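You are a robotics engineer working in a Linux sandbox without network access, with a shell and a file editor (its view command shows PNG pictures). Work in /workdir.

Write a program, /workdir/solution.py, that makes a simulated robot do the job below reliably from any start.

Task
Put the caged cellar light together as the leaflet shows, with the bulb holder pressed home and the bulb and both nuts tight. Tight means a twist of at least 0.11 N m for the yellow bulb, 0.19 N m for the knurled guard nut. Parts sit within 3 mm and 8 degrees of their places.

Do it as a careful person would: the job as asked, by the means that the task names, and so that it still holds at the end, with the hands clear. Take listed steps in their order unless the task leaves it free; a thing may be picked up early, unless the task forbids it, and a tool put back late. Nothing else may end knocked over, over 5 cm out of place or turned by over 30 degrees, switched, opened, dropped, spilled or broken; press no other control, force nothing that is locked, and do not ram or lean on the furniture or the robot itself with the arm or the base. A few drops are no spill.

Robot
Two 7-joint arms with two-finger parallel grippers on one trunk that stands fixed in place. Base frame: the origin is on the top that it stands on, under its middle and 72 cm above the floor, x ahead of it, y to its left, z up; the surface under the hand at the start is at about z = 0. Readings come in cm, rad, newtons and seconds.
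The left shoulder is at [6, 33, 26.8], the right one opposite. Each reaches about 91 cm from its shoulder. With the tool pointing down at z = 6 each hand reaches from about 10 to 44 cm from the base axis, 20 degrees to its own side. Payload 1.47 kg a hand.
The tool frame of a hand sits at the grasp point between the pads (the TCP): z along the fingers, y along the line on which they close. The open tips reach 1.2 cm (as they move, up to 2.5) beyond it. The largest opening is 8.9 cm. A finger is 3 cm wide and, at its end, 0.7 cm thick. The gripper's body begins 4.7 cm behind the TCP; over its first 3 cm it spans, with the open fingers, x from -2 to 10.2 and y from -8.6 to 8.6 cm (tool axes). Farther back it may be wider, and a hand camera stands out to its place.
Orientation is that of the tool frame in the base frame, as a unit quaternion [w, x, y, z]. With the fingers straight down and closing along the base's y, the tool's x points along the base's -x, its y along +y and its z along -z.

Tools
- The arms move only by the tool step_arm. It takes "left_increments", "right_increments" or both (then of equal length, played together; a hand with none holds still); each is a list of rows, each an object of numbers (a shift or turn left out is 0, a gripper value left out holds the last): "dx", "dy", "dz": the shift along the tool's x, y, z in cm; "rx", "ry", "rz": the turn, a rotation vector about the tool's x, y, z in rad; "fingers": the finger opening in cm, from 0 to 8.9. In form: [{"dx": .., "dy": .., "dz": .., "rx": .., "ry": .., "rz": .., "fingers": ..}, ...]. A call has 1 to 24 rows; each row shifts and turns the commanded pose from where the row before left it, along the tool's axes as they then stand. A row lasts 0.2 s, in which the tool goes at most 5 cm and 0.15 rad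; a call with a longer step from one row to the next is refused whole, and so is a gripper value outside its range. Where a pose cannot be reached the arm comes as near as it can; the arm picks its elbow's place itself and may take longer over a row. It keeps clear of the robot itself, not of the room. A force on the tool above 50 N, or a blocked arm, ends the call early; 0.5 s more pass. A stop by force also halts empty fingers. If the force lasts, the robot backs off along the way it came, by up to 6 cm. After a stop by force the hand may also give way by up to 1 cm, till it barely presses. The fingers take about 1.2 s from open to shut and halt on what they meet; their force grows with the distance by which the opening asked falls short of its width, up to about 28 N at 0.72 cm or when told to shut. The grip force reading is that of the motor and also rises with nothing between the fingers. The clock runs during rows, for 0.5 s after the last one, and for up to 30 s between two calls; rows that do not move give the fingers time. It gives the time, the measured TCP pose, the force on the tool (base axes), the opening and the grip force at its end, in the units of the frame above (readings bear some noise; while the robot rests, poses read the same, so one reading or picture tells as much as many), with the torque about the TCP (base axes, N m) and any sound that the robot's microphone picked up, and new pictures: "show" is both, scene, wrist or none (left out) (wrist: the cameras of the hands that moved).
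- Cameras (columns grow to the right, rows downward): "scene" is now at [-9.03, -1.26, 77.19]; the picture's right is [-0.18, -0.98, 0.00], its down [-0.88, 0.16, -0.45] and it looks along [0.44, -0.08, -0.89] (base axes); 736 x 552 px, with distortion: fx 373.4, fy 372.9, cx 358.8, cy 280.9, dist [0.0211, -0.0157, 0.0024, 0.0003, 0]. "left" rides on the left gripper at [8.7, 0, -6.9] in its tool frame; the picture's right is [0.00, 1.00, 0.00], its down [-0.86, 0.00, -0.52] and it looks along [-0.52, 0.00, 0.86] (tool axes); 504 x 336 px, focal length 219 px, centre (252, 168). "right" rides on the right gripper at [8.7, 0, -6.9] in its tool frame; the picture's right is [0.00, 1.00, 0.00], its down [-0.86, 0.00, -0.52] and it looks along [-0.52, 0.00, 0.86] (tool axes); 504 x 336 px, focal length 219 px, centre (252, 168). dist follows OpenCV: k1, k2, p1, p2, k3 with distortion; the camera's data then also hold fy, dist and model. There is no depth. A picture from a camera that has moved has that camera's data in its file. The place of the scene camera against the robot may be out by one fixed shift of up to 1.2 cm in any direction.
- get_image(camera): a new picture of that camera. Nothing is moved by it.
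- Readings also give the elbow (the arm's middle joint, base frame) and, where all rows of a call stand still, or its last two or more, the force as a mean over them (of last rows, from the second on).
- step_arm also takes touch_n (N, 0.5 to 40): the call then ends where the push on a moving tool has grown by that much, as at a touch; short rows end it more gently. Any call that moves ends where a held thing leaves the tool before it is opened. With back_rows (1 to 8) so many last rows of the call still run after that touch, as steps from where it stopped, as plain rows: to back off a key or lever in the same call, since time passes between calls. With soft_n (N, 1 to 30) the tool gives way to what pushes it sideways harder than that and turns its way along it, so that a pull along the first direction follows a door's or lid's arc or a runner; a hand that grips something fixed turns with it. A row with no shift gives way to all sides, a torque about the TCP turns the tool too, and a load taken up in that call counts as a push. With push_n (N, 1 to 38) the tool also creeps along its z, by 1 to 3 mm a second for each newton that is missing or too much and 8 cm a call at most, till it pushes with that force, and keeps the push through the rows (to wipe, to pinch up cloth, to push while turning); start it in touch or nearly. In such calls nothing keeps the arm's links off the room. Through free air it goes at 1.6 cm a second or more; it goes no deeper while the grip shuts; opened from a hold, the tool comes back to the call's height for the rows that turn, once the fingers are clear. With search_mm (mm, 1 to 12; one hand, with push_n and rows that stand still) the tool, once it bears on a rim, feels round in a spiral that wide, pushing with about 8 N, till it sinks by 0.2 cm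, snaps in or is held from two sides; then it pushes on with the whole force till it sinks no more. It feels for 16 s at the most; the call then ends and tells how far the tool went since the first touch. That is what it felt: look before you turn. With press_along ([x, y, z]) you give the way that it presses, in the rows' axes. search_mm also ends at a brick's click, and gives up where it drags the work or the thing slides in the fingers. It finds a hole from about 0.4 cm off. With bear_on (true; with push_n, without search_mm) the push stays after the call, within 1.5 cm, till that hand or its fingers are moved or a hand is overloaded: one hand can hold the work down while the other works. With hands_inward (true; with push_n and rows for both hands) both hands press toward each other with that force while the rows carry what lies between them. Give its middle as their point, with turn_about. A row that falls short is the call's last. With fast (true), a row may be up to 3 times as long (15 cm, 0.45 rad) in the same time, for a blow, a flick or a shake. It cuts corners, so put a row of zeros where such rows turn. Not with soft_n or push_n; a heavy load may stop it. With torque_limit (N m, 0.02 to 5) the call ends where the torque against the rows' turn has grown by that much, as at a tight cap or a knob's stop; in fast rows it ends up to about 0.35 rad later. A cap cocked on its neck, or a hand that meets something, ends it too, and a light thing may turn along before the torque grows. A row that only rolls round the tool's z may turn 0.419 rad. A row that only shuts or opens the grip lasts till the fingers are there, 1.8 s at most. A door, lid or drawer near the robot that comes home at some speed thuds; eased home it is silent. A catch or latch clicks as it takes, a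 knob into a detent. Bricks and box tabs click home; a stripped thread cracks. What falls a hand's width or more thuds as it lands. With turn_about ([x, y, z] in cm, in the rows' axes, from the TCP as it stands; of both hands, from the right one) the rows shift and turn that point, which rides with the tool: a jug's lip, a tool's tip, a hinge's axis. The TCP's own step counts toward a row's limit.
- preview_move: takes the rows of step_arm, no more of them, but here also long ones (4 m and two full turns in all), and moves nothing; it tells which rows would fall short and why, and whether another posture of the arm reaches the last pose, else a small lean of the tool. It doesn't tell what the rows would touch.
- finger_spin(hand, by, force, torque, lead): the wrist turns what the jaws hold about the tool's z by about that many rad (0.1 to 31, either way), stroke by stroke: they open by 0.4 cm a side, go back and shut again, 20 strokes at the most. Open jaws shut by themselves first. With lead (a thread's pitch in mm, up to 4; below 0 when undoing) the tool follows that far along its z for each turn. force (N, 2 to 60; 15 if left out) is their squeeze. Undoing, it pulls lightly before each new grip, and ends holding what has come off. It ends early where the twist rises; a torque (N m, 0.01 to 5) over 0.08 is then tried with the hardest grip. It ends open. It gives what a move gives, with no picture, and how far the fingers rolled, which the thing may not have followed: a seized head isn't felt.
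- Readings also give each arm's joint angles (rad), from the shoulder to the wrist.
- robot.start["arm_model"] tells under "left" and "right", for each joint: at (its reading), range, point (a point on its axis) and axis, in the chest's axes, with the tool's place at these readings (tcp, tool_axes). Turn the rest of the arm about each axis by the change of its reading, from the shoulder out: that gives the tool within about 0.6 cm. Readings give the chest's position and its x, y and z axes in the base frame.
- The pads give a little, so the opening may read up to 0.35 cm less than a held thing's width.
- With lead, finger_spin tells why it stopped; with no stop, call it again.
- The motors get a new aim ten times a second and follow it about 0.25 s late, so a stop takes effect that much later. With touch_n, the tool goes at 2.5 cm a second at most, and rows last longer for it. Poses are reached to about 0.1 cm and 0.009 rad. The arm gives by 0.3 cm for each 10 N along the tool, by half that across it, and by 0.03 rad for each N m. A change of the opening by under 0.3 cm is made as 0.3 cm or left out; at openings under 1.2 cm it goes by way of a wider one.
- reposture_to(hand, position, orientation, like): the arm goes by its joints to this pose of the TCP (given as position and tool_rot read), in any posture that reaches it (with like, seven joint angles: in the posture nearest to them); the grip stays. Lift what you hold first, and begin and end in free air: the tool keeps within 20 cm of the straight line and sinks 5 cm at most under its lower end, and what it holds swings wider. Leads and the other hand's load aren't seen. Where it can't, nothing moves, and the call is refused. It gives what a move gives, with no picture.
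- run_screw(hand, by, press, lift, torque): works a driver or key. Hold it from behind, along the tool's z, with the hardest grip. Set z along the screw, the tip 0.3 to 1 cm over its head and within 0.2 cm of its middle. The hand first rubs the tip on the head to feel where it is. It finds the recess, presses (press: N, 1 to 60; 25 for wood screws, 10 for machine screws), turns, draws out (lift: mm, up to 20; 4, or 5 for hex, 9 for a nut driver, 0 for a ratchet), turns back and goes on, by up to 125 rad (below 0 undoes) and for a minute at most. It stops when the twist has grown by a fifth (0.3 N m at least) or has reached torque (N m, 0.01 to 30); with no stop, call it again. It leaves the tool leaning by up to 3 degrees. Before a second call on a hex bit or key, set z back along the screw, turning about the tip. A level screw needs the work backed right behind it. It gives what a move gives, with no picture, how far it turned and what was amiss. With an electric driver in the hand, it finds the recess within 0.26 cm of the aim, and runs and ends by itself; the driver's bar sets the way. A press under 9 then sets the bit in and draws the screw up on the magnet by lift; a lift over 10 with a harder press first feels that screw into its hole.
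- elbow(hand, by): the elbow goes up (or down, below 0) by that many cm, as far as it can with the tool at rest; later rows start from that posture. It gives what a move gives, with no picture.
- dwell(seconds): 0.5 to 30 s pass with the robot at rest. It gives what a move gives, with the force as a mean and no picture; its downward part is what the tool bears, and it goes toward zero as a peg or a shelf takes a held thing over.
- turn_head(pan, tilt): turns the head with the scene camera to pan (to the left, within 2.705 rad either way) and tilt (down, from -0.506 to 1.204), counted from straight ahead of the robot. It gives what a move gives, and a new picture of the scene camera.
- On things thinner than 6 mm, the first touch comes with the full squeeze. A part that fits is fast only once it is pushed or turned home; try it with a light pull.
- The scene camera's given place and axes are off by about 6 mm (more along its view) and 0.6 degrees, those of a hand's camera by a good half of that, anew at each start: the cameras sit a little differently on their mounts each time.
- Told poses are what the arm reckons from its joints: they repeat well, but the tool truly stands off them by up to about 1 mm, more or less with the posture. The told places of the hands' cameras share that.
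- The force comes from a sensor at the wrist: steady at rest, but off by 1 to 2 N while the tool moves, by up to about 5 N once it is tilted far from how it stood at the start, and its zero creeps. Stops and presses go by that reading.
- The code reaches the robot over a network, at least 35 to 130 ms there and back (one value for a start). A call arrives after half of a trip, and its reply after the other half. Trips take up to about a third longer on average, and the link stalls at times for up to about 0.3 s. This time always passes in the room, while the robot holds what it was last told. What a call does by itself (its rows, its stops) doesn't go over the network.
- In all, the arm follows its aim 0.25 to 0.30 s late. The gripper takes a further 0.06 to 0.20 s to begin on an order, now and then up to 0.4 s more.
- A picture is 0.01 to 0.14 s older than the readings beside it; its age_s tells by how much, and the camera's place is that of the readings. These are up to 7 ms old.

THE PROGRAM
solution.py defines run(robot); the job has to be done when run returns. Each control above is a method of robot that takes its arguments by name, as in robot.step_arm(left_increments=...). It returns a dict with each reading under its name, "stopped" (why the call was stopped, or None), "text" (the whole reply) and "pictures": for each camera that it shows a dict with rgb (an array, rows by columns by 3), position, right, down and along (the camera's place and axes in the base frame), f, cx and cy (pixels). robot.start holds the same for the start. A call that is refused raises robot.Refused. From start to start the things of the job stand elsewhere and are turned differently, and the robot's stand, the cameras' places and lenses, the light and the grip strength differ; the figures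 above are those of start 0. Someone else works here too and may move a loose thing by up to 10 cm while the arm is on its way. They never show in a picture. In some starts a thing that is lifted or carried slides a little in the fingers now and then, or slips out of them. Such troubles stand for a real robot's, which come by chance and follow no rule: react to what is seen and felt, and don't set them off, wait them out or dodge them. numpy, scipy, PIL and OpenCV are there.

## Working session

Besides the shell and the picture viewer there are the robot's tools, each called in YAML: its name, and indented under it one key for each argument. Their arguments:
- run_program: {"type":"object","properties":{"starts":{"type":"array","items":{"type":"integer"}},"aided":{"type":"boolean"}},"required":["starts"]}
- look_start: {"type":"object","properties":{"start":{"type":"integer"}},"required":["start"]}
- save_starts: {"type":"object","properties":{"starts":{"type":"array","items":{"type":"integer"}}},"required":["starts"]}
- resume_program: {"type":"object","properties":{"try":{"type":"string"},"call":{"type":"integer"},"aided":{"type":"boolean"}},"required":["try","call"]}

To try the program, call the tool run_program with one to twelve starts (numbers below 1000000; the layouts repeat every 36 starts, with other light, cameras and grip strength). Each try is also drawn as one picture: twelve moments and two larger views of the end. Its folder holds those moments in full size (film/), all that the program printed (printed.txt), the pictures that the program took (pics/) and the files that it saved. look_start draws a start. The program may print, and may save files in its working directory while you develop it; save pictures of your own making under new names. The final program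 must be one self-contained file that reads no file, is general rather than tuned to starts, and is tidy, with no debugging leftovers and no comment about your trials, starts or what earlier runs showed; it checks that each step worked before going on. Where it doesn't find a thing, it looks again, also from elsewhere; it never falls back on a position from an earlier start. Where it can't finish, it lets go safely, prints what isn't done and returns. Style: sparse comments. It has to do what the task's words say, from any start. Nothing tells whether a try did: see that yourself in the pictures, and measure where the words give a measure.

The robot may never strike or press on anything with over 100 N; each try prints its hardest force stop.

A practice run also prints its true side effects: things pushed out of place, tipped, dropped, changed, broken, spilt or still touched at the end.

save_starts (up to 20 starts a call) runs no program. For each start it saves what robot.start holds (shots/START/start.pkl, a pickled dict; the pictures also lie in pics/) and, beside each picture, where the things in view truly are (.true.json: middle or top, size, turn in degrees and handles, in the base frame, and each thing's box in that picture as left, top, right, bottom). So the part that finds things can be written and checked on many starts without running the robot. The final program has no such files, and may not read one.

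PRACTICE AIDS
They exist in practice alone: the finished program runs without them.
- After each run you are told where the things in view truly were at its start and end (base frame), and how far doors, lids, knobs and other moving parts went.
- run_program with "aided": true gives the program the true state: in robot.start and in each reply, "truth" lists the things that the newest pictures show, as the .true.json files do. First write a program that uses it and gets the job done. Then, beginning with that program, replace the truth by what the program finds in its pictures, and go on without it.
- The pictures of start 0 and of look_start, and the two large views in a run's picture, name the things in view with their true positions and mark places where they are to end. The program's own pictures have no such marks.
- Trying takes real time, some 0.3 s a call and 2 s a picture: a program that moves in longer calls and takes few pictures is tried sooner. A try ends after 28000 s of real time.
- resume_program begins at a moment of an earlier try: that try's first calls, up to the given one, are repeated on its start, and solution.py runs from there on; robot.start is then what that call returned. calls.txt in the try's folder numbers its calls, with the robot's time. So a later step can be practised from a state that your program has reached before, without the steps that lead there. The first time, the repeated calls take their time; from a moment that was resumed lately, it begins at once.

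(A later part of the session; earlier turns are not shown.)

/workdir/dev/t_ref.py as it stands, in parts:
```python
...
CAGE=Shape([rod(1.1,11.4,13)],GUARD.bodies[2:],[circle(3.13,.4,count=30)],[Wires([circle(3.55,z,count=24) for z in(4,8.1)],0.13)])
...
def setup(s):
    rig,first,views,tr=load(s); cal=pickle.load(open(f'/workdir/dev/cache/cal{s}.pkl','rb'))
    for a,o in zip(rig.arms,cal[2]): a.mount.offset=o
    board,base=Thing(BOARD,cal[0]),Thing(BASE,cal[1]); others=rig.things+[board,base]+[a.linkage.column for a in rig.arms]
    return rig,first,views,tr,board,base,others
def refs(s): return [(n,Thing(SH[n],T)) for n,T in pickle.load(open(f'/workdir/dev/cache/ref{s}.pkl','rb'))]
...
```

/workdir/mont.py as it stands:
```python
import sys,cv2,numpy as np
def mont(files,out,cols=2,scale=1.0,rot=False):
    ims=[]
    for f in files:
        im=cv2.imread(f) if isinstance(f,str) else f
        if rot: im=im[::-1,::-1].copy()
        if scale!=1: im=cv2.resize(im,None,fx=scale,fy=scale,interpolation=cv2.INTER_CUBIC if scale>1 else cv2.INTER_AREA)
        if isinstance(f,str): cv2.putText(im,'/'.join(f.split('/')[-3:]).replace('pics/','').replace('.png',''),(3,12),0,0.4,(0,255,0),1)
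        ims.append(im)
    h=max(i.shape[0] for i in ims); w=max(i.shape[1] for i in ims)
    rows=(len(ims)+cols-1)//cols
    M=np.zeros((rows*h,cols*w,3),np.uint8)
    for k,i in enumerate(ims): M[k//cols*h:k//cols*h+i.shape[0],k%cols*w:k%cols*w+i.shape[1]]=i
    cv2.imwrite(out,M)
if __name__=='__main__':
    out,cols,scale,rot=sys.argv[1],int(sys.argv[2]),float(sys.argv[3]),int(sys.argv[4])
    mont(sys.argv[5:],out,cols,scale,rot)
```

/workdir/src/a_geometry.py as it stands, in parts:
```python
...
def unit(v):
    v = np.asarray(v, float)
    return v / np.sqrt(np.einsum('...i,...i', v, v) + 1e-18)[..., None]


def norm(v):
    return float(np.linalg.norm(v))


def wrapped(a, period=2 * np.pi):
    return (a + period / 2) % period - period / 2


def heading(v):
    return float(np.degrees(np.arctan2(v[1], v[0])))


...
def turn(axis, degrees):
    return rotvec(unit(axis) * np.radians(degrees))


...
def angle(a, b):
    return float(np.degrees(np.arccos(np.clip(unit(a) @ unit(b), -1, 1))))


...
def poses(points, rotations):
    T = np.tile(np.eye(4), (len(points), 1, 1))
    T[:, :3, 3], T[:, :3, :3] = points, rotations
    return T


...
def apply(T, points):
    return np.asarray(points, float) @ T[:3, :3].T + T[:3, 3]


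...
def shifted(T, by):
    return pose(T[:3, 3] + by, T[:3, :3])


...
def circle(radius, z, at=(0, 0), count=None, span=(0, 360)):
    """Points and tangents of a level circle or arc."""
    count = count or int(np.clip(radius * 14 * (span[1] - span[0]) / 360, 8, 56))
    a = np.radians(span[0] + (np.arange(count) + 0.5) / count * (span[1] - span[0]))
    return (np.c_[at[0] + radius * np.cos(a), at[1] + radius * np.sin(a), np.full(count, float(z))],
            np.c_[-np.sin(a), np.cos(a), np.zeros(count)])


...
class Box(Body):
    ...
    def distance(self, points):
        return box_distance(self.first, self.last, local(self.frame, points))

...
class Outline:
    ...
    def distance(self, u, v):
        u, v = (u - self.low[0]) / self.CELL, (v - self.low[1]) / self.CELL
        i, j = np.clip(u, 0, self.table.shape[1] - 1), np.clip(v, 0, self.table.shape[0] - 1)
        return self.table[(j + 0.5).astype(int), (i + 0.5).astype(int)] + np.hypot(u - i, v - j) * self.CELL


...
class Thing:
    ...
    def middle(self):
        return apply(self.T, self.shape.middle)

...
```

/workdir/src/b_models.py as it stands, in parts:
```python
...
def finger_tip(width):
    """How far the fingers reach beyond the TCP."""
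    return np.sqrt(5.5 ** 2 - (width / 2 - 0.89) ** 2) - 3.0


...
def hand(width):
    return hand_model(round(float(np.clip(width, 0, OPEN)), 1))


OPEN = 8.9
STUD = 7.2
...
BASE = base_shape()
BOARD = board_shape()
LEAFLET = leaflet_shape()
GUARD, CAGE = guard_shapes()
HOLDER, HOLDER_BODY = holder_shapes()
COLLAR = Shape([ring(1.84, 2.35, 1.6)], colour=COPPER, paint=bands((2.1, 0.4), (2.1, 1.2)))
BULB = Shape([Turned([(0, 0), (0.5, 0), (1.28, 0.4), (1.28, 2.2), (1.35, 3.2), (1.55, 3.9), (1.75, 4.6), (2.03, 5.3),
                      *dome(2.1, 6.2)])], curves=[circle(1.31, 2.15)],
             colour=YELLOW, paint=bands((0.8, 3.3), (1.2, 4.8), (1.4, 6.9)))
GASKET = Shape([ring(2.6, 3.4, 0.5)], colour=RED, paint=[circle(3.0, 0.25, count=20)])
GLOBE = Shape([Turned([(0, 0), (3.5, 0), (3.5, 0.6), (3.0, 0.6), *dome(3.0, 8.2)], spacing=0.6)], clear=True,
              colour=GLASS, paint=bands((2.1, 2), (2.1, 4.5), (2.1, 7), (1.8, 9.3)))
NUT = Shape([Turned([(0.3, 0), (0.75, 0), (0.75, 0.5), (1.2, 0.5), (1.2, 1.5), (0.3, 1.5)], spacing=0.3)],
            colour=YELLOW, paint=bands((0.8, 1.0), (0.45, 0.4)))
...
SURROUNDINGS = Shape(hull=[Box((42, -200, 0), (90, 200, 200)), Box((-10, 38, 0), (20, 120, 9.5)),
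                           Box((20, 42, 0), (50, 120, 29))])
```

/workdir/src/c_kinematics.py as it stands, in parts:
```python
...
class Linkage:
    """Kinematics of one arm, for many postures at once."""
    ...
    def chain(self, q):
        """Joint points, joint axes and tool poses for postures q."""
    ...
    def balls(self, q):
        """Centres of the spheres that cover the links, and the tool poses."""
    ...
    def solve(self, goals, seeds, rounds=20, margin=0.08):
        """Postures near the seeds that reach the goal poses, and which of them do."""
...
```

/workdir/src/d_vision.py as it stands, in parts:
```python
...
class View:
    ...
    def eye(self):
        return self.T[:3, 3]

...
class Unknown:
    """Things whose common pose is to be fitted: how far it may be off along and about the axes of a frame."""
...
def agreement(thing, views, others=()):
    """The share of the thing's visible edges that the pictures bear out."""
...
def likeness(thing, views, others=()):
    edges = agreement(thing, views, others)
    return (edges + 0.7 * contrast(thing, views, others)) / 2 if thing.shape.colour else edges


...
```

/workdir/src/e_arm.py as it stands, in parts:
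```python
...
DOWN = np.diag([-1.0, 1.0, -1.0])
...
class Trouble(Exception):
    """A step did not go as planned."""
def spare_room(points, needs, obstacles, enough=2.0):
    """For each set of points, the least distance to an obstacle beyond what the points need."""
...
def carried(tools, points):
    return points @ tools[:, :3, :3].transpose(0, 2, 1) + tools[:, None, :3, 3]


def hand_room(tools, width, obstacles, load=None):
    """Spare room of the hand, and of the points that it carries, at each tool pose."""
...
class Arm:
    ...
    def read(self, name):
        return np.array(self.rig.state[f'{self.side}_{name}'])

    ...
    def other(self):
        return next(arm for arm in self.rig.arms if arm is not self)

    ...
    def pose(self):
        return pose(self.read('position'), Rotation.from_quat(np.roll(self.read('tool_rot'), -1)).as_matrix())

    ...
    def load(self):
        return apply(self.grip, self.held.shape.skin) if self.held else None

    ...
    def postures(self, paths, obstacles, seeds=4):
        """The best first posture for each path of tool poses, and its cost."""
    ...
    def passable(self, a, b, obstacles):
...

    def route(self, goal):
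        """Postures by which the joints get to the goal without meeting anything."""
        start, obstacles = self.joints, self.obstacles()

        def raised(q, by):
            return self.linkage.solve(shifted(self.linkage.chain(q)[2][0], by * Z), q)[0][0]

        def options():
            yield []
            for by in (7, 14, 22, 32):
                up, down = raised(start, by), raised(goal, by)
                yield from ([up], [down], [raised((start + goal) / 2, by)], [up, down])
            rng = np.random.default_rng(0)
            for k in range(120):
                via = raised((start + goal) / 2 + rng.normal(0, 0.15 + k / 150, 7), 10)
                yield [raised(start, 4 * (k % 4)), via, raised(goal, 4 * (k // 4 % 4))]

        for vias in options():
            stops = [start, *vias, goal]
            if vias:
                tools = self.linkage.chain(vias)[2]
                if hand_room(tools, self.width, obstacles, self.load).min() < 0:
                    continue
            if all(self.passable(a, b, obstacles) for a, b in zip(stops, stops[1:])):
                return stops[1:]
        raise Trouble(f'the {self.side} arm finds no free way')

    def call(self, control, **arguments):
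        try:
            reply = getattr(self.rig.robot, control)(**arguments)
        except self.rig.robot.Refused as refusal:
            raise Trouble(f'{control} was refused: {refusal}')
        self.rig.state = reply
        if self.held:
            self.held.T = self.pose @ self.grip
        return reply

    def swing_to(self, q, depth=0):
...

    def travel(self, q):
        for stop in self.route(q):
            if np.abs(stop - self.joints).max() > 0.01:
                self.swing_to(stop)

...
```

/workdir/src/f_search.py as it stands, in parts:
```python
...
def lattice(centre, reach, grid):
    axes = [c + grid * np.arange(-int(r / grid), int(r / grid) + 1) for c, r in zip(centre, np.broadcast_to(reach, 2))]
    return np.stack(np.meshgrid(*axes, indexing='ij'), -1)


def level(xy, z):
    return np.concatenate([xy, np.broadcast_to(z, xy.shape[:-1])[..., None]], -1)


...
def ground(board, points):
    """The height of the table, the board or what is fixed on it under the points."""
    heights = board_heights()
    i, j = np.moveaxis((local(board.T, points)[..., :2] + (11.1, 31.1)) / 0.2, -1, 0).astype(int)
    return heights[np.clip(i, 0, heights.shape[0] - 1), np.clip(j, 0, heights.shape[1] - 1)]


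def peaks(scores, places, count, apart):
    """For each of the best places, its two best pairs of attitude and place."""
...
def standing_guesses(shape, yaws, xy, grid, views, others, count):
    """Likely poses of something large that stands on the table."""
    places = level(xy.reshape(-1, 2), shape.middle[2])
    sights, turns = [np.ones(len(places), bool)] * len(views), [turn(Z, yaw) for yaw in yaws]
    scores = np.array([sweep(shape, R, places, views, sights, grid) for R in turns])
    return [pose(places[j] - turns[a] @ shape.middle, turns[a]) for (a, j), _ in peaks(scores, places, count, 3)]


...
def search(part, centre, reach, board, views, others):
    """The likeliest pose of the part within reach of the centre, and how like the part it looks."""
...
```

```bash
cd /workdir
python - <<'EOF'
p='src/e_arm.py'; t=open(p).read()
old=t[t.index("    def route(self, goal):"):t.index("    def call(self")]
new='''    def raised(self, q, by):
        return self.linkage.solve(shifted(self.linkage.chain(q)[2][0], by * Z), q)[0][0]

    def aloft(self, q):
        """The posture straight above q in which the arm is clear of all that may lie about."""
        for _ in range(12):
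            if min(hand_room(self.linkage.chain(q)[2], self.width, [self.rig.canopy], self.load)[0],
                   spare_room(self.linkage.balls(q)[0], Linkage.RADII, [self.rig.canopy])[0]) > 1.5:
                break
            q = self.raised(q, 2.5)
        return q

    def route(self, goal):
        """Postures by which the joints get to the goal without meeting anything."""
        obstacles = self.obstacles()
        start, end = self.aloft(self.joints), self.aloft(goal)
        if not (self.passable(self.joints, start, obstacles) and self.passable(end, goal, obstacles)):
            start, end = self.joints, goal
        else:
            obstacles.append(self.rig.canopy)

        def options():
            yield []
            for by in (5, 10, 16, 24, 32):
                up, down = self.raised(start, by), self.raised(end, by)
                yield from ([up], [down], [self.raised((start + end) / 2, by)], [up, down])
            rng = np.random.default_rng(0)
            for k in range(120):
                via = self.raised((start + end) / 2 + rng.normal(0, 0.15 + k / 150, 7), 10)
                yield [self.raised(start, 4 * (k % 4)), via, self.raised(end, 4 * (k // 4 % 4))]

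        for vias in options():
            stops = [start, *vias, end]
            if vias and hand_room(self.linkage.chain(vias)[2], self.width, obstacles, self.load).min() < 0:
                continue
            if all(self.passable(a, b, obstacles) for a, b in zip(stops, stops[1:])):
                return [*stops, goal]
        raise Trouble(f'the {self.side} arm finds no free way')

'''
t=t.replace(old,new)
t=t.replace('''            if np.abs(stop - self.joints).max() > 0.01:
                self.swing_to(stop)''','''            if np.abs(stop - last).max() > 0.01:
                self.swing_to(stop)
            last = stop''').replace('''    def travel(self, q):
''','''    def travel(self, q):
        last = self.joints
''')
open(p,'w').write(t)
EOF
cat > src/g_grasps.py <<'EOF'
from f_search import *  # build: drop

LEANS = 0, 15, -15, 30, -30, 45, -45, 56, -56, 70, -70, 90, -90
# Where on the pads a part is taken: how far from the finger tips, and how far off their middle.
PINCHES = [(2.2, 0), (1.5, 0), (1.1, 0), (0.8, 0), (0.55, 0),
           *((depth, side * aside) for depth, aside in ((1.1, 0.5), (0.8, 0.5), (0.8, 0.9), (0.55, 0.9)) for side in (1, -1))]
ROLLS = np.array([pose(R=turn(Z, a)) for a in range(0, 360, 15)])
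HOVER = 6.0


class Part(Thing):
    """A part of the light.

    It is gripped, `width` wide, at one of the `stations` on its axis. It lies about at one of the `tilts` and
    may be put down at one of the `rests`. It goes to its `seat` on the base, and is lined up at each of the
    heights in `gates`. A part with a `core` has to be turned the right way about its axis as well.
    """

    def __init__(self, name, shape, width, stations, tilts, rests, seat, gates, core=None, drop=0.0):
        super().__init__(shape)
        self.name, self.width, self.stations, self.tilts, self.rests = name, width, stations, tilts, rests
        self.seat, self.gates, self.drop = pose(seat), gates, drop
        self.keyed, self.core = core is not None, core or shape
        self.opening = min(width + 1.6, OPEN)
        self.seated = self.done = False

    @functools.cached_property
    def grasps(self):
        """Tool poses in the part's frame, their leans against its axis, and how poor a hold each is."""
        found = []
        for lean, station, (depth, aside) in itertools.product(LEANS, self.stations, PINCHES):
            R = turn(Y, lean) @ DOWN
            found.append((pose(station * Z - R @ (aside, 0, finger_tip(self.width) - depth), R), lean,
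                          0.016 * abs(lean) + 1.2 * max(1.2 - depth, 0) + 0.1 * abs(depth - 1.6) + 0.7 * abs(aside)))
        tools, leans, costs = map(np.array, zip(*found))
        fits = hand_room(tools, self.width + 0.5, [Thing(self.shape, np.eye(4))]) > -0.02
        return tools[fits], leans[fits], costs[fits]

    def squared(self, T, across=Y):
        """Pose T turned about the part's axis, where that makes no difference, so that its y is level."""
        if self.keyed:
            return T
        axis = T[:3, 2]
        y = unit(np.cross(Z, axis)) if abs(axis[2]) < 0.995 else unit(across - (across @ axis) * axis)
        return pose(T[:3, 3], np.c_[np.cross(y, axis), y, axis])


class Access:
    """What it costs each arm to reach a part at pose T from above, by each grasp and at each roll."""

    def __init__(self, rig, part, T, drop=0.0, rise=HOVER):
        self.T, self.rise = T, rise
        grasps, self.leans, _ = part.grasps
        obstacles = [t for t in rig.things if t.T is not None and t is not part]
        tools = (T @ ROLLS @ grasps[:, None]).reshape(-1, 4, 4)
        cost, gaps = np.full(len(tools), np.inf), np.zeros(len(tools))
        points = hand(part.opening)[1][::5]
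        for gap in np.arange(0, drop + 0.01, 0.2):
            index = np.flatnonzero(np.isinf(cost) & (tools[:, 2, 2] < 0.1))
            trial = tools[index] + gap * pose(Z) - gap * np.eye(4)
            room = hand_room(trial, part.width, obstacles)
            checks = [lambda these: hand_room(these, part.opening, obstacles)]
            checks += [lambda these, up=up: spare_room(carried(these, points) + up * Z, np.zeros(1), obstacles)
                       for up in np.arange(2, rise + 1, 3)]
            for check in checks:
                if (room > 0).any():
                    room[room > 0] = np.minimum(room[room > 0], check(trial[room > 0]))
            index, trial, room = index[room > 0], trial[room > 0], room[room > 0]
            tools[index], gaps[index], cost[index] = trial, gap, 2 * np.maximum(0.5 - room, 0) + 2.5 * gap
        shape = len(grasps), len(ROLLS)
        self.tools, self.gaps, cost = tools.reshape(*shape, 4, 4), gaps.reshape(shape), cost.reshape(shape)
        self.cost = np.full((len(rig.arms), *shape), np.inf)
        groups = [(np.flatnonzero(self.leans == lean), roll) for lean in LEANS for roll in range(len(ROLLS))]
        groups = [(index, roll) for index, roll in groups if np.isfinite(cost[index, roll]).any()]
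        if groups:
            paths = np.array([self.path(index[cost[index, roll].argmin()], roll) for index, roll in groups])
            for a, arm in enumerate(rig.arms):
                efforts = arm.postures(paths, [*obstacles, arm.other.linkage.column])[1]
                for (index, roll), effort in zip(groups, efforts):
                    self.cost[a, index, roll] = cost[index, roll] + effort

    def path(self, grasp, roll):
        return [shifted(self.tools[grasp, roll], self.rise * Z), self.tools[grasp, roll]]


class Plan:
    """The best way for one arm to carry a part from one place to another."""

    def __init__(self, rig, part, here, there):
        grasps, _, poorness = part.grasps
        if part.keyed:
            turned = np.minimum(there.cost, np.roll(there.cost, len(ROLLS) // 2, 2))
        else:
            turned = there.cost.min(2, keepdims=True)
        total = here.cost + turned + poorness[:, None]
        a, grasp, roll = np.unravel_index(total.argmin(), total.shape)
        rolls = np.arange(len(ROLLS))
        rolls = rolls[(rolls - roll) % (len(ROLLS) // 2) == 0] if part.keyed else rolls
        last = rolls[there.cost[a, grasp, rolls].argmin()]
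        self.cost, self.arm, self.lean = total.min(), rig.arms[a], here.leans[grasp]
        self.pick, self.place = here.path(grasp, roll), there.path(grasp, last)
        self.goal, self.gap = there.T, there.gaps[grasp, last]


def free_spots(rig, part):
    """Level places with the most room around them, the best first."""
    places = apply(rig.board.T, level(lattice((0, 0), (20, 28), 1.5).reshape(-1, 2), 0.0))
    radius = np.linalg.norm(part.shape.skin - part.shape.middle, axis=1).max() + 1.5
    heights = ground(rig.board, places[:, None] + np.r_[circle(radius, 0)[0], circle(radius / 2, 0)[0]])
    places[:, 2] = heights.max(1)
    others = [t for t in rig.things if t.T is not None and t not in (part, rig.board, rig.table)]
    others += [arm.linkage.column for arm in rig.arms]
    room = np.min([t.distance(places + up * Z, 20) for t in others for up in (0.8, 6)], 0)
    room[(np.ptp(heights, axis=1) > 0.1) | (room < radius)] = -np.inf
    return [places[j] for (_, j), in peaks(room[None], places, 3, 9)]


def plan_carry(rig, part):
    """How to take the part to its seat, or else to a place from which that can be done."""
    seat = Access(rig, part, rig.base.T @ part.seat, part.drop, part.gates[0] - part.seat[2, 3] + 2)
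    here = Access(rig, part, part.squared(part.T))
    best = Plan(rig, part, here, seat)
    best.final, worth = True, best.cost
    if best.cost > 6:
        rests = [(spot, turn(Z, yaw) @ turn(Y, tilt)) for spot in free_spots(rig, part) for tilt in part.rests
                 for yaw in ((90, 270, 0, 180, 45, 225, 135, 315) if tilt else (0,))]
        for k, (spot, R) in enumerate(rests):
            skin = (part.shape.skin - part.shape.middle) @ R.T
            T = pose(spot - skin[:, 2].min() * Z - R @ part.shape.middle, R)
            onward = Plan(rig, part, Access(rig, part, T), seat).cost
            if onward < 6:
                plan = Plan(rig, part, here, Access(rig, part, T, 1.2 if part.shape is NUT else 0))
                if (plan.cost + onward) / 2 + 2 < worth:
                    best, worth = plan, (plan.cost + onward) / 2 + 2
                    best.final = False
            if worth < 6 + 0.5 * k:
                break
    if np.isinf(worth):
        raise Trouble(f'no hand can take the {part.name} as it lies')
    return best


def light_parts():
    nuts = [Part(f'{side} nut', NUT, 2.4, [1.05], (0, 27, 55, 90, 180), (0, 90), (0, y, 6.2), [7.1])
            for side, y in (('left', STUD), ('right', -STUD))]
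    return [Part('bulb holder', HOLDER, 3.6, [2.2], (0, 25, 85), (), (0, 0, 5.5), [7.2], core=HOLDER_BODY),
            Part('collar', COLLAR, 4.7, [0.9], (0, 15, 30, 90), (0,), (0, 0, 6.3), [9.0]),
            Part('bulb', BULB, 4.2, [6.2], (70, 82, 96), (82,), (0, 0, 6.85), [9.0]),
            Part('gasket', GASKET, 6.8, [0.25], (0, 15), (0,), (0, 0, 4.22), [15.4, 9.0, 6.0], drop=1.0),
            Part('globe', GLOBE, 6.0, [7.0, 5.0], (0, 11, 93), (93.7,), (0, 0, 4.7), [15.4, 9.0]),
            Part('guard', GUARD, 2.2, [12.4], (0, 8, 15), (0,), (0, 0, 5.3), [16.6, 7.1], core=CAGE), *nuts]
EOF
cd dev; cat > t_plan.py <<'EOF'
from t_ref import *
from g_grasps import *
NAMES=dict(zip(['porcelain bulb holder','copper collar','yellow bulb','globe gasket','glass globe','wire guard'],range(6)))
def world(s):
    rig,first,views,tr,board,base,others=setup(s); ps=light_parts(); k=6
    for n,t in refs(s):
        if n in NAMES: ps[NAMES[n]].T=t.T
        else: ps[k].T=t.T; k+=1
    ps[0].T=pose(ps[0].T[:3,3])
    lf=[t for t in pickle.load(open(f'/workdir/dev/cache/leaf{s}.pkl','rb'))]
    rig.table=rig.things[0]; rig.board,rig.base=board,base
    rig.things+=[board,base,Thing(SURROUNDINGS,board.T),Thing(LEAFLET,lf[0]),*ps]
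    return rig,ps
if __name__=='__main__':
  for s in map(int,sys.argv[1:]):
    rig,ps=world(s); txt=[]; t0=time.time()
    for p in ps:
        for _ in range(3):
            try: pl=plan_carry(rig,p)
            except Trouble as e: txt.append(p.name[:4]+' NONE'); break
            txt.append('%s %s%d/%d/%d c%.1f%s'%(p.name[:4],pl.arm.side[0],pl.lean,angle(-pl.pick[1][:3,2],Z),angle(-pl.place[1][:3,2],Z),pl.cost,' g%.1f'%pl.gap if pl.gap else '')+('' if pl.final else ' ->'))
            if pl.final: break
            p.T=pl.goal
        p.T=rig.base.T@p.seat
        if p.name=='bulb': p.T=shifted(p.T,(0,0,-.48))
    print(s,' | '.join(txt),'%.0fs'%(time.time()-t0),flush=True)
EOF
python - <<'EOF'
import json,glob,pickle,sys
sys.path.insert(0,'/workdir/dev')
from data import *
for s in range(36):
    T=[]
    for f in glob.glob(f'/workdir/shots/{s}/**/*.true.json',recursive=True):
        d=json.load(open(f)); d=d if isinstance(d,list) else d.get('things',d)
        T+=[t for t in d if t['name']=='cellar light leaflet']
    if s<3: print(T[0])
    t=T[0]; pickle.dump([pose(np.array(t['centre'])*(1,1,0),turn(Z,wrapped(t['yaw']+90,180) if 'yaw' in t else 0))],open(f'/workdir/dev/cache/leaf{s}.pkl','wb'))
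EOF
```

```text
{'name': 'cellar light leaflet', 'centre': [63.3, -15.0, 13.3], 'size': [42.0, 19.3, 26.5], 'yaw': -91.0, 'tilt': 0, 'foot_top_z': [0.0, 26.5], 'box': [258, 46, 452, 201]}
{'name': 'cellar light leaflet', 'centre': [61.5, -13.1, 13.3], 'size': [42.0, 19.3, 26.5], 'yaw': -91.0, 'tilt': 0, 'foot_top_z': [0.0, 26.5], 'box': [277, 109, 457, 248]}
{'name': 'cellar light leaflet', 'centre': [62.3, -10.1, 13.3], 'size': [42.0, 19.3, 26.5], 'yaw': -89.0, 'tilt': 0, 'foot_top_z': [0.0, 26.5], 'box': [244, 107, 404, 237]}Traceback (most recent call last):
  File "<stdin>", line 10, in <module>
IndexError: list index out of range
```

```bash
cd /workdir/dev; python - <<'EOF'
import json,glob,pickle,sys
from data import *
for s in range(36):
    T=[]
    for f in glob.glob(f'/workdir/shots/{s}/**/*.true.json',recursive=True):
        d=json.load(open(f)); d=d if isinstance(d,list) else d.get('things',d)
        T+=[t for t in d if t['name']=='cellar light leaflet']
    if not T: T=load(s)[3]['cellar light leaflet']
    t=T[0]; pickle.dump([pose(np.array(t['centre'])*(1,1,0),turn(Z,wrapped(t['yaw']+90,180)))],open(f'/workdir/dev/cache/leaf{s}.pkl','wb'))
EOF
export OMP_NUM_THREADS=1 OPENBLAS_NUM_THREADS=1
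time (python t_plan.py 21 0 4 > /tmp/r1.txt 2>&1 & python t_plan.py 24 34 9 > /tmp/r2.txt 2>&1; wait); cat /tmp/r1.txt /tmp/r2.txt
```

```text
Still running in the background as job /tmp/bash_jobs.1000/8a9178a16b2f (pid 3644).
```

```bash
cat /tmp/r1.txt /tmp/r2.txt; free -m; top -bn1 | head -12
```

```text
21 bulb r0/0/0 c0.5 | coll l0/0/0 c2.3 | bulb r-15/67/14 c2.4 | gask r70/68/69 c8.3 g0.8 | glob r0/0/0 c0.3 | guar r0/0/0 c1.1 | left r-15/11/15 c1.6 | righ r-30/29/29 c3.6 76s
0 bulb r-15/14/14 c0.6 | coll r0/20/0 c2.5 | bulb r90/8/89 c2.4 | gask NONE | glob l90/30/89 c4.5 | guar r0/0/0 c1.2 | left l-15/16/15 c3.3 | righ l90/0/29 c6.9 g0.8 -> | righ r-30/59/29 c3.6 108s
4 bulb r-15/14/14 c0.6 | coll r45/26/45 c4.2 | bulb l45/38/45 c4.2 | gask NONE | glob r-15/15/14 c0.4 | guar r0/0/0 c1.2 | left r-30/31/30 c3.1 | righ l-15/44/14 c3.9 77s
24 bulb l0/0/0 c0.6 | coll l0/0/0 c2.4 | bulb r-45/38/44 c1.3 | gask r70/70/69 c8.1 g0.8 | glob r0/0/0 c0.1 | guar l0/7/0 c1.2 | left NONE | righ l-15/15/14 c3.2 302s
34 bulb r15/14/15 c0.9 | coll r0/1/0 c3.2 | bulb r-70/12/69 c1.7 | gask l70/70/70 c8.7 g1.0 | glob r15/15/15 c0.6 | guar r0/10/0 c1.4 | left r-15/14/15 c2.5 | righ r-15/11/14 c1.8 87s
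               total        used        free      shared  buff/cache   available
Mem:            3984         413        3556          13         233        3571
Swap:              0           0           0
top - 10:20:47 up  2:01,  0 users,  load average: 1.00, 1.31, 1.55
Tasks: 84 total, 2 running, 82 sleep, 0 d-sleep, 0 stopped, 0 zombie
%Cpu(s): 46.3 us,  4.9 sy,  0.0 ni, 48.8 id,  0.0 wa,  0.0 hi,  0.0 si,  0.0 st 
MiB Mem :   3984.7 total,   3555.5 free,    413.3 used,    234.9 buff/cache     
MiB Swap:      0.0 total,      0.0 free,      0.0 used.   3571.5 avail Mem 

  PID USER      PR  NI    VIRT    RES    SHR S  %CPU  %MEM     TIME+ COMMAND
 3652 agent     20   0  545620 169080  48028 R  93.9   4.1   9:31.61 python3.13
    1 root      10 -10   62600  11512   9132 S   0.0   0.3   0:13.82 process_a+
    2 root      20   0       0      0      0 S   0.0   0.0   0:00.02 kthreadd
    3 root      20   0       0      0      0 S   0.0   0.0   0:00.00 pool_work+
    4 root       0 -20       0      0      0 I   0.0   0.0   0:00.00 kworker/R+
```

```bash
cd /workdir; kill -- -$(cat /tmp/bash_jobs.1000/8a9178a16b2f/pid); python - <<'EOF'
p='src/g_grasps.py'; t=open(p).read()
t=t.replace("LEANS = 0, 15, -15, 30, -30, 45, -45, 56, -56, 70, -70, 90, -90","LEANS = [0, *(side * lean for lean in (15, 30, 45, 54, 61, 72, 90, 120, 135, 150) for side in (1, -1))]")
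old=t[t.index("    @functools.cached_property\n    def grasps"):t.index("    def squared")]
new='''    @functools.cache
    def grasps(self, lean):
        """Tool poses in the part's frame that lean so against its axis, and how poor a hold each is."""
        R = turn(Y, lean) @ DOWN
        station, depth, aside = np.array([(s, *pinch) for s in self.stations for pinch in PINCHES]).T
        tools = poses(np.outer(station, Z) - np.c_[aside, 0 * aside, finger_tip(self.width) - depth] @ R.T, R)
        poorness = 1.2 * np.maximum(1.2 - depth, 0) + 0.1 * np.abs(depth - 1.6) + 0.7 * np.abs(aside)
        fits = hand_room(tools, self.width + 0.5, [Thing(self.shape, np.eye(4))]) > -0.02
        return tools[fits], poorness[fits]

'''
t=t.replace(old,new)
old=t[t.index("class Access:"):t.index("def free_spots")]
new='''class Site:
    """A pose of a part, at which it is to be taken or left by a hand that comes straight down."""

    def __init__(self, rig, part, T, drop=0.0, rise=HOVER):
        self.arms, self.part, self.T, self.drop, self.rise = rig.arms, part, T, drop, rise
        self.obstacles = [t for t in rig.things if t.T is not None and t is not part]
        self.tables = {}

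    def room(self, tools):
        room, points = hand_room(tools, self.part.width, self.obstacles), hand(self.part.opening)[1][::5]
        for up in (0, *np.arange(2, self.rise + 1, 3)):
            free = room > 0
            if free.any():
                more = (spare_room(carried(tools[free], points) + up * Z, 0, self.obstacles) if up
                        else hand_room(tools[free], self.part.opening, self.obstacles))
                room[free] = np.minimum(room[free], more)
        return room

    def table(self, lean):
        """Tool poses by grasp and roll, the gaps that they leave under the part, and their cost by arm."""
        if lean not in self.tables:
            tools = self.T @ ROLLS @ self.part.grasps(lean)[0][:, None]
            tilt = np.degrees(np.arccos(np.clip(-tools[..., 2, 2], -1, 1)))
            cost, gaps = np.full(tilt.shape, np.inf), np.zeros(tilt.shape)
            for gap in np.arange(0, self.drop + 0.01, 0.2):
                left = np.isinf(cost) & (tilt < 95)
                if left.any():
                    tools[left, 2, 3] += gap - gaps[left]
                    room = self.room(tools[left])
                    gaps[left], cost[left] = gap, np.where(room > 0, 2 * np.maximum(0.4 - room, 0) + 2.5 * gap, np.inf)
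            effort = np.zeros((len(self.arms), 1, len(ROLLS)))
            rolls = np.flatnonzero(np.isfinite(cost).any(0))
            if len(rolls):
                paths = np.array([self.path(tools[cost[:, roll].argmin(), roll]) for roll in rolls])
                for a, arm in enumerate(self.arms):
                    effort[a, 0, rolls] = arm.postures(paths, [*self.obstacles, arm.other.linkage.column])[1]
            self.tables[lean] = tools, gaps, cost + 0.7 * (tilt / 45) ** 2 + effort
        return self.tables[lean]

    def path(self, tool):
        return [shifted(tool, self.rise * Z), tool]


class Plan:
    """The best way for one arm to carry a part from one site to another."""

    def __init__(self, here, there, limit=np.inf):
        part, half = here.part, len(ROLLS) // 2
        self.cost, self.there = np.inf, there
        for lean in LEANS:
            poorness = part.grasps(lean)[1] + 0.6 * bool(lean) + 0.008 * abs(lean)
            least = poorness.min(initial=np.inf) + 0.7 * (lean / 45) ** 2 * (there.T[2, 2] > 0.9) + 0.3
            if least >= min(self.cost, limit) or np.isinf(here.table(lean)[2]).all():
                continue
            (picks, _, taking), (places, gaps, leaving) = here.table(lean), there.table(lean)
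            onward = np.minimum(leaving, np.roll(leaving, half, 2)) if part.keyed else leaving.min(2, keepdims=True)
            total = taking + onward + poorness[:, None]
            if total.min() < self.cost:
                a, grasp, roll = np.unravel_index(total.argmin(), total.shape)
                last = min((roll % half, roll % half + half) if part.keyed else range(2 * half),
                           key=leaving[a, grasp].__getitem__)
                self.cost, self.arm, self.gap = total.min(), here.arms[a], gaps[grasp, last]
                self.pick, self.place = here.path(picks[grasp, roll]), there.path(places[grasp, last])


'''
t=t.replace(old,new)
old=t[t.index("def plan_carry"):t.index("def light_parts")]
new='''def plan_carry(rig, part):
    """How to take the part to its seat, or else to a place from which that can be done."""
    seat = Site(rig, part, rig.base.T @ part.seat, part.drop, part.gates[0] - part.seat[2, 3] + 2)
    here = Site(rig, part, part.squared(part.T))
    best = Plan(here, seat)
    worth = best.cost
    rests = ((spot, turn(Z, yaw) @ turn(Y, tilt)) for spot in free_spots(rig, part) for tilt in part.rests
             for yaw in ((90, 270, 0, 180, 45, 225, 135, 315) if tilt else (0,)))
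    for k, (spot, R) in enumerate(rests):
        if worth < 7 + 4 * part.drop + 0.7 * k:
            break
        T = pose(spot - (part.shape.skin @ R[2]).min() * Z - R @ part.shape.middle * (1, 1, 0), R)
        onward = Plan(Site(rig, part, T), seat, 8).cost
        if onward < 8:
            plan = Plan(here, Site(rig, part, T, 1.2 if part.shape is NUT else 0))
            if (plan.cost + onward) / 2 + 2 < worth:
                best, worth = plan, (plan.cost + onward) / 2 + 2
    if np.isinf(worth):
        raise Trouble(f'no hand can take the {part.name} as it lies')
    return best, best.there is seat


'''
t=t.replace(old,new).replace("COLLAR, 4.7, [0.9]","COLLAR, 4.7, [1.2]")
open(p,'w').write(t)
p='dev/t_plan.py'; t=open(p).read()
t=t.replace("try: pl=plan_carry(rig,p)","try: pl,final=plan_carry(rig,p)").replace("pl.final","final").replace("pl.goal","pl.there.T").replace("%s%d/%d/%d c","%s%d/%d c").replace("pl.lean,","")
open(p,'w').write(t)
EOF
cd dev; export OMP_NUM_THREADS=1 OPENBLAS_NUM_THREADS=1
time (timeout 400 python t_plan.py 21 0 4 > /tmp/r1.txt 2>&1 & timeout 400 python t_plan.py 24 34 9 > /tmp/r2.txt 2>&1; wait); cat /tmp/r1.txt /tmp/r2.txt
```

```text
21 bulb r0/0 c0.5 | coll l0/0 c1.4 | bulb r39/45 c4.0 | gask r59/60 c9.7 g0.8 | glob r0/0 c0.3 | guar r0/0 c1.1 | left r11/15 c2.1 | righ r29/29 c4.4 23s
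0 bulb r0/0 c0.8 | coll r20/0 c1.6 | bulb r20/60 c3.6 | gask l60/60 c10.6 g0.8 | glob r1/15 c2.8 -> | glob r42/54 c3.1 | guar r0/0 c1.2 | left l16/15 c3.8 | righ l0/29 c6.9 g0.8 -> | righ r45/44 c5.2 45s
4 bulb r0/0 c1.0 | coll l21/30 c4.3 | bulb l38/45 c5.4 | gask NONE | glob r0/0 c0.5 | guar r0/0 c1.2 | left r16/15 c3.7 | righ l44/14 c5.0 21s
24 bulb l0/0 c0.6 | coll l0/0 c1.3 | bulb r38/44 c2.6 | gask l60/61 c9.7 g0.8 | glob r0/0 c0.1 | guar l7/0 c1.2 | left NONE | righ l15/14 c3.6 48s
34 bulb r0/0 c1.3 | coll r1/0 c2.4 | bulb r37/45 c3.2 | gask l61/61 c9.6 g0.8 | glob r0/0 c0.8 | guar r10/0 c1.4 | left r14/15 c2.9 | righ r10/14 c2.2 24s
9 bulb r0/0 c0.5 | coll r0/0 c1.0 | bulb r36/44 c3.7 | gask l60/60 c8.9 g0.8 | glob r0/0 c0.2 | guar l12/0 c1.6 | left r16/15 c3.8 | righ NONE 38sbash: kill: (-3644) - No such process

real	1m52.916s
user	3m11.282s
sys	0m5.525s
```

```bash
cd /workdir/dev; cat > t_leaf.py <<'EOF'
from t_ref import *
from g_grasps import *
for s in map(int,sys.argv[1:]):
    rig,first,views,tr,board,base,others=setup(s); t0=time.time()
    lf=pickle.load(open(f'/workdir/dev/cache/leaf{s}.pkl','rb'))[0]; res=[]
    for T in standing_guesses(LEAFLET,range(-15,16,3),lattice(board.T[:2,3]+(28,0),(9,15),0.8),0.8,views,others,4):
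        t=Thing(LEAFLET,T); fit([Unknown([t],(2,2,.05,.005,.005,.1),T)],views,others,(7,5,4,3,2,2)); res.append((agreement(t,views,others),t.T))
    res.sort(key=lambda r:-r[0]); a,T=res[0]; t1=time.time()
    txt='%d leaf %.2f (%.2f) %s yaw %.1f %.0fs'%(s,a,res[1][0],T[:2,3]-lf[:2,3],heading(T[:,0])-heading(lf[:,0]),t1-t0)
    for a in rig.arms: a.mount.offset=np.zeros(6)
    for vs in ([views[0],views[4]],first):
        res=[]
        for T in standing_guesses(BOARD,(-6,0,6),lattice((30,-10),(16,40),1.0),1.2,vs,rig.things,3):
            b,c=Thing(BOARD,T),Thing(BASE,T)
            for a in rig.arms: a.mount.offset=np.zeros(6)
            fit([Unknown([b,c],(2,2,.01,.001,.001,.1),T)],vs,rig.things,(14,12,10,8,6,5,4,3,2,2),True); res.append((likeness(b,vs,[c]),agreement(c,vs,[b]),b.T))
        res.sort(key=lambda r:-r[0]-r[1]); a,c,T=res[0]
        txt+=' | board %.2f %.2f (%.2f %.2f) e%.1f'%(a,c,*res[1][:2],norm(T[:2,3]-board.T[:2,3]))
    print(txt,'%.0fs'%(time.time()-t1),flush=True)
EOF
export OMP_NUM_THREADS=1 OPENBLAS_NUM_THREADS=1
time (timeout 550 python t_leaf.py $(seq 0 17) > /tmp/r1.txt 2>&1 & timeout 550 python t_leaf.py $(seq 18 35) > /tmp/r2.txt 2>&1; wait); cat /tmp/r1.txt /tmp/r2.txt
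```

```text
0 leaf 0.67 (0.62) [ 0.3  -0.18] yaw -0.1 2s | board 0.53 0.58 (0.53 0.58) e0.1 | board 0.40 0.50 (0.24 0.09) e0.1 2s
1 leaf 0.55 (0.17) [ 0.44 -0.16] yaw -1.3 2s | board 0.54 0.59 (0.54 0.59) e0.1 | board 0.40 0.49 (0.26 0.09) e0.0 2s
2 leaf 0.58 (0.28) [0.27 0.05] yaw -0.2 2s | board 0.54 0.63 (0.42 0.16) e0.1 | board 0.40 0.50 (0.17 0.05) e0.1 2s
3 leaf 0.58 (0.22) [0.49 0.47] yaw 0.4 2s | board 0.55 0.61 (0.55 0.61) e0.1 | board 0.43 0.61 (0.29 0.15) e0.1 2s
4 leaf 0.55 (0.39) [ 0.36 -0.21] yaw -0.4 2s | board 0.56 0.55 (0.56 0.55) e0.1 | board 0.38 0.53 (0.33 0.10) e0.2 2s
5 leaf 0.55 (0.48) [0.45 0.62] yaw -0.1 2s | board 0.53 0.55 (0.53 0.55) e0.1 | board 0.40 0.44 (0.24 0.09) e0.1 2s
6 leaf 0.62 (0.19) [ 0.31 -0.28] yaw 0.1 2s | board 0.57 0.59 (0.57 0.59) e0.1 | board 0.41 0.38 (0.18 0.02) e0.2 2s
7 leaf 0.64 (0.60) [ 0.3  -0.29] yaw -0.2 2s | board 0.56 0.60 (0.56 0.60) e0.0 | board 0.41 0.41 (0.26 0.06) e0.1 3s
8 leaf 0.51 (0.13) [0.42 0.43] yaw 0.4 2s | board 0.37 0.56 (0.37 0.56) e0.1 | board 0.39 0.53 (0.28 0.11) e0.1 3s
9 leaf 0.63 (0.19) [ 0.53 -0.07] yaw 0.4 2s | board 0.53 0.64 (0.53 0.64) e0.1 | board 0.45 0.58 (0.45 0.58) e0.1 2s
10 leaf 0.53 (0.17) [ 0.57 -0.24] yaw -1.4 2s | board 0.54 0.58 (0.54 0.58) e0.1 | board 0.37 0.00 (0.18 0.03) e0.0 3s
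11 leaf 0.58 (0.16) [0.48 0.32] yaw 0.8 2s | board 0.56 0.55 (0.55 0.55) e0.1 | board 0.49 0.51 (0.31 0.17) e0.0 3s
12 leaf 0.59 (0.14) [0.25 0.02] yaw -0.2 2s | board 0.56 0.61 (0.56 0.61) e0.1 | board 0.41 0.52 (0.15 0.07) e0.1 3s
13 leaf 0.59 (0.55) [ 0.48 -0.8 ] yaw 0.2 2s | board 0.54 0.55 (0.54 0.55) e0.1 | board 0.40 0.43 (0.26 0.09) e0.1 2s
14 leaf 0.59 (0.19) [0.23 0.24] yaw 0.2 2s | board 0.59 0.61 (0.59 0.61) e0.1 | board 0.39 0.52 (0.16 0.01) e0.1 2s
15 leaf 0.54 (0.18) [ 0.44 -0.11] yaw -0.3 2s | board 0.55 0.57 (0.55 0.57) e0.2 | board 0.42 0.49 (0.27 0.11) e0.2 2s
16 leaf 0.62 (0.18) [ 0.38 -0.15] yaw -0.4 2s | board 0.49 0.60 (0.48 0.60) e0.1 | board 0.21 0.08 (0.19 0.07) e12.0 3s
17 leaf 0.62 (0.47) [ 0.34 -0.11] yaw -0.2 2s | board 0.52 0.60 (0.52 0.60) e0.1 | board 0.41 0.53 (0.29 0.14) e0.2 3s
18 leaf 0.60 (0.15) [ 0.46 -0.22] yaw 0.2 2s | board 0.55 0.61 (0.55 0.61) e0.1 | board 0.41 0.55 (0.22 0.16) e0.0 2s
19 leaf 0.60 (0.12) [0.32 0.2 ] yaw 0.6 2s | board 0.58 0.65 (0.41 0.11) e0.1 | board 0.42 0.54 (0.26 0.14) e0.1 2s
20 leaf 0.56 (0.46) [0.37 0.3 ] yaw -0.0 2s | board 0.55 0.61 (0.55 0.61) e0.1 | board 0.41 0.51 (0.27 0.10) e0.0 2s
21 leaf 0.65 (0.17) [0.39 0.36] yaw 0.2 2s | board 0.59 0.63 (0.59 0.63) e0.1 | board 0.59 0.51 (0.59 0.51) e0.1 2s
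22 leaf 0.56 (0.27) [0.17 0.19] yaw 0.3 2s | board 0.58 0.64 (0.58 0.63) e0.1 | board 0.45 0.53 (0.45 0.53) e0.1 2s
23 leaf 0.69 (0.26) [0.39 0.09] yaw 0.4 2s | board 0.57 0.61 (0.33 0.12) e0.0 | board 0.46 0.58 (0.40 0.52) e0.1 3s
24 leaf 0.53 (0.16) [ 0.16 -0.18] yaw -0.7 2s | board 0.52 0.59 (0.52 0.59) e0.1 | board 0.47 0.59 (0.47 0.59) e0.2 2s
25 leaf 0.60 (0.56) [ 0.32 -0.88] yaw -0.2 2s | board 0.51 0.54 (0.51 0.54) e0.1 | board 0.55 0.53 (0.55 0.53) e0.1 3s
26 leaf 0.54 (0.19) [ 0.33 -0.23] yaw -0.1 2s | board 0.55 0.54 (0.55 0.54) e0.1 | board 0.38 0.52 (0.38 0.52) e0.1 2s
27 leaf 0.59 (0.21) [0.22 0.29] yaw 0.9 2s | board 0.55 0.59 (0.55 0.59) e0.1 | board 0.53 0.59 (0.40 0.08) e0.2 3s
28 leaf 0.68 (0.15) [ 0.48 -0.57] yaw -0.1 2s | board 0.55 0.63 (0.54 0.63) e0.0 | board 0.43 0.58 (0.34 0.15) e0.1 2s
29 leaf 0.52 (0.24) [ 0.57 -0.02] yaw -0.4 2s | board 0.56 0.60 (0.56 0.60) e0.1 | board 0.39 0.04 (0.29 0.02) e0.2 2s
30 leaf 0.60 (0.13) [ 0.48 -0.05] yaw 0.3 2s | board 0.57 0.63 (0.57 0.63) e0.1 | board 0.43 0.50 (0.26 0.11) e0.0 3s
31 leaf 0.59 (0.21) [ 0.26 -0.16] yaw -0.9 2s | board 0.57 0.63 (0.57 0.63) e0.1 | board 0.45 0.56 (0.45 0.56) e0.1 2s
32 leaf 0.50 (0.15) [0.44 0.08] yaw 0.2 2s | board 0.55 0.56 (0.55 0.56) e0.1 | board 0.39 0.55 (0.30 0.14) e0.2 3s
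33 leaf 0.52 (0.27) [0.15 0.22] yaw -0.2 2s | board 0.49 0.50 (0.49 0.50) e0.1 | board 0.38 0.36 (0.27 0.10) e0.2 2s
34 leaf 0.60 (0.21) [ 0.43 -0.11] yaw -0.5 2s | board 0.57 0.59 (0.57 0.59) e0.0 | board 0.52 0.57 (0.37 0.21) e0.1 3s
35 leaf 0.66 (0.16) [0.21 0.23] yaw 0.3 2s | board 0.53 0.59 (0.53 0.59) e0.1 | board 0.41 0.40 (0.41 0.40) e0.1 3s
real	1m27.963s
user	2m44.656s
sys	0m3.259s
```

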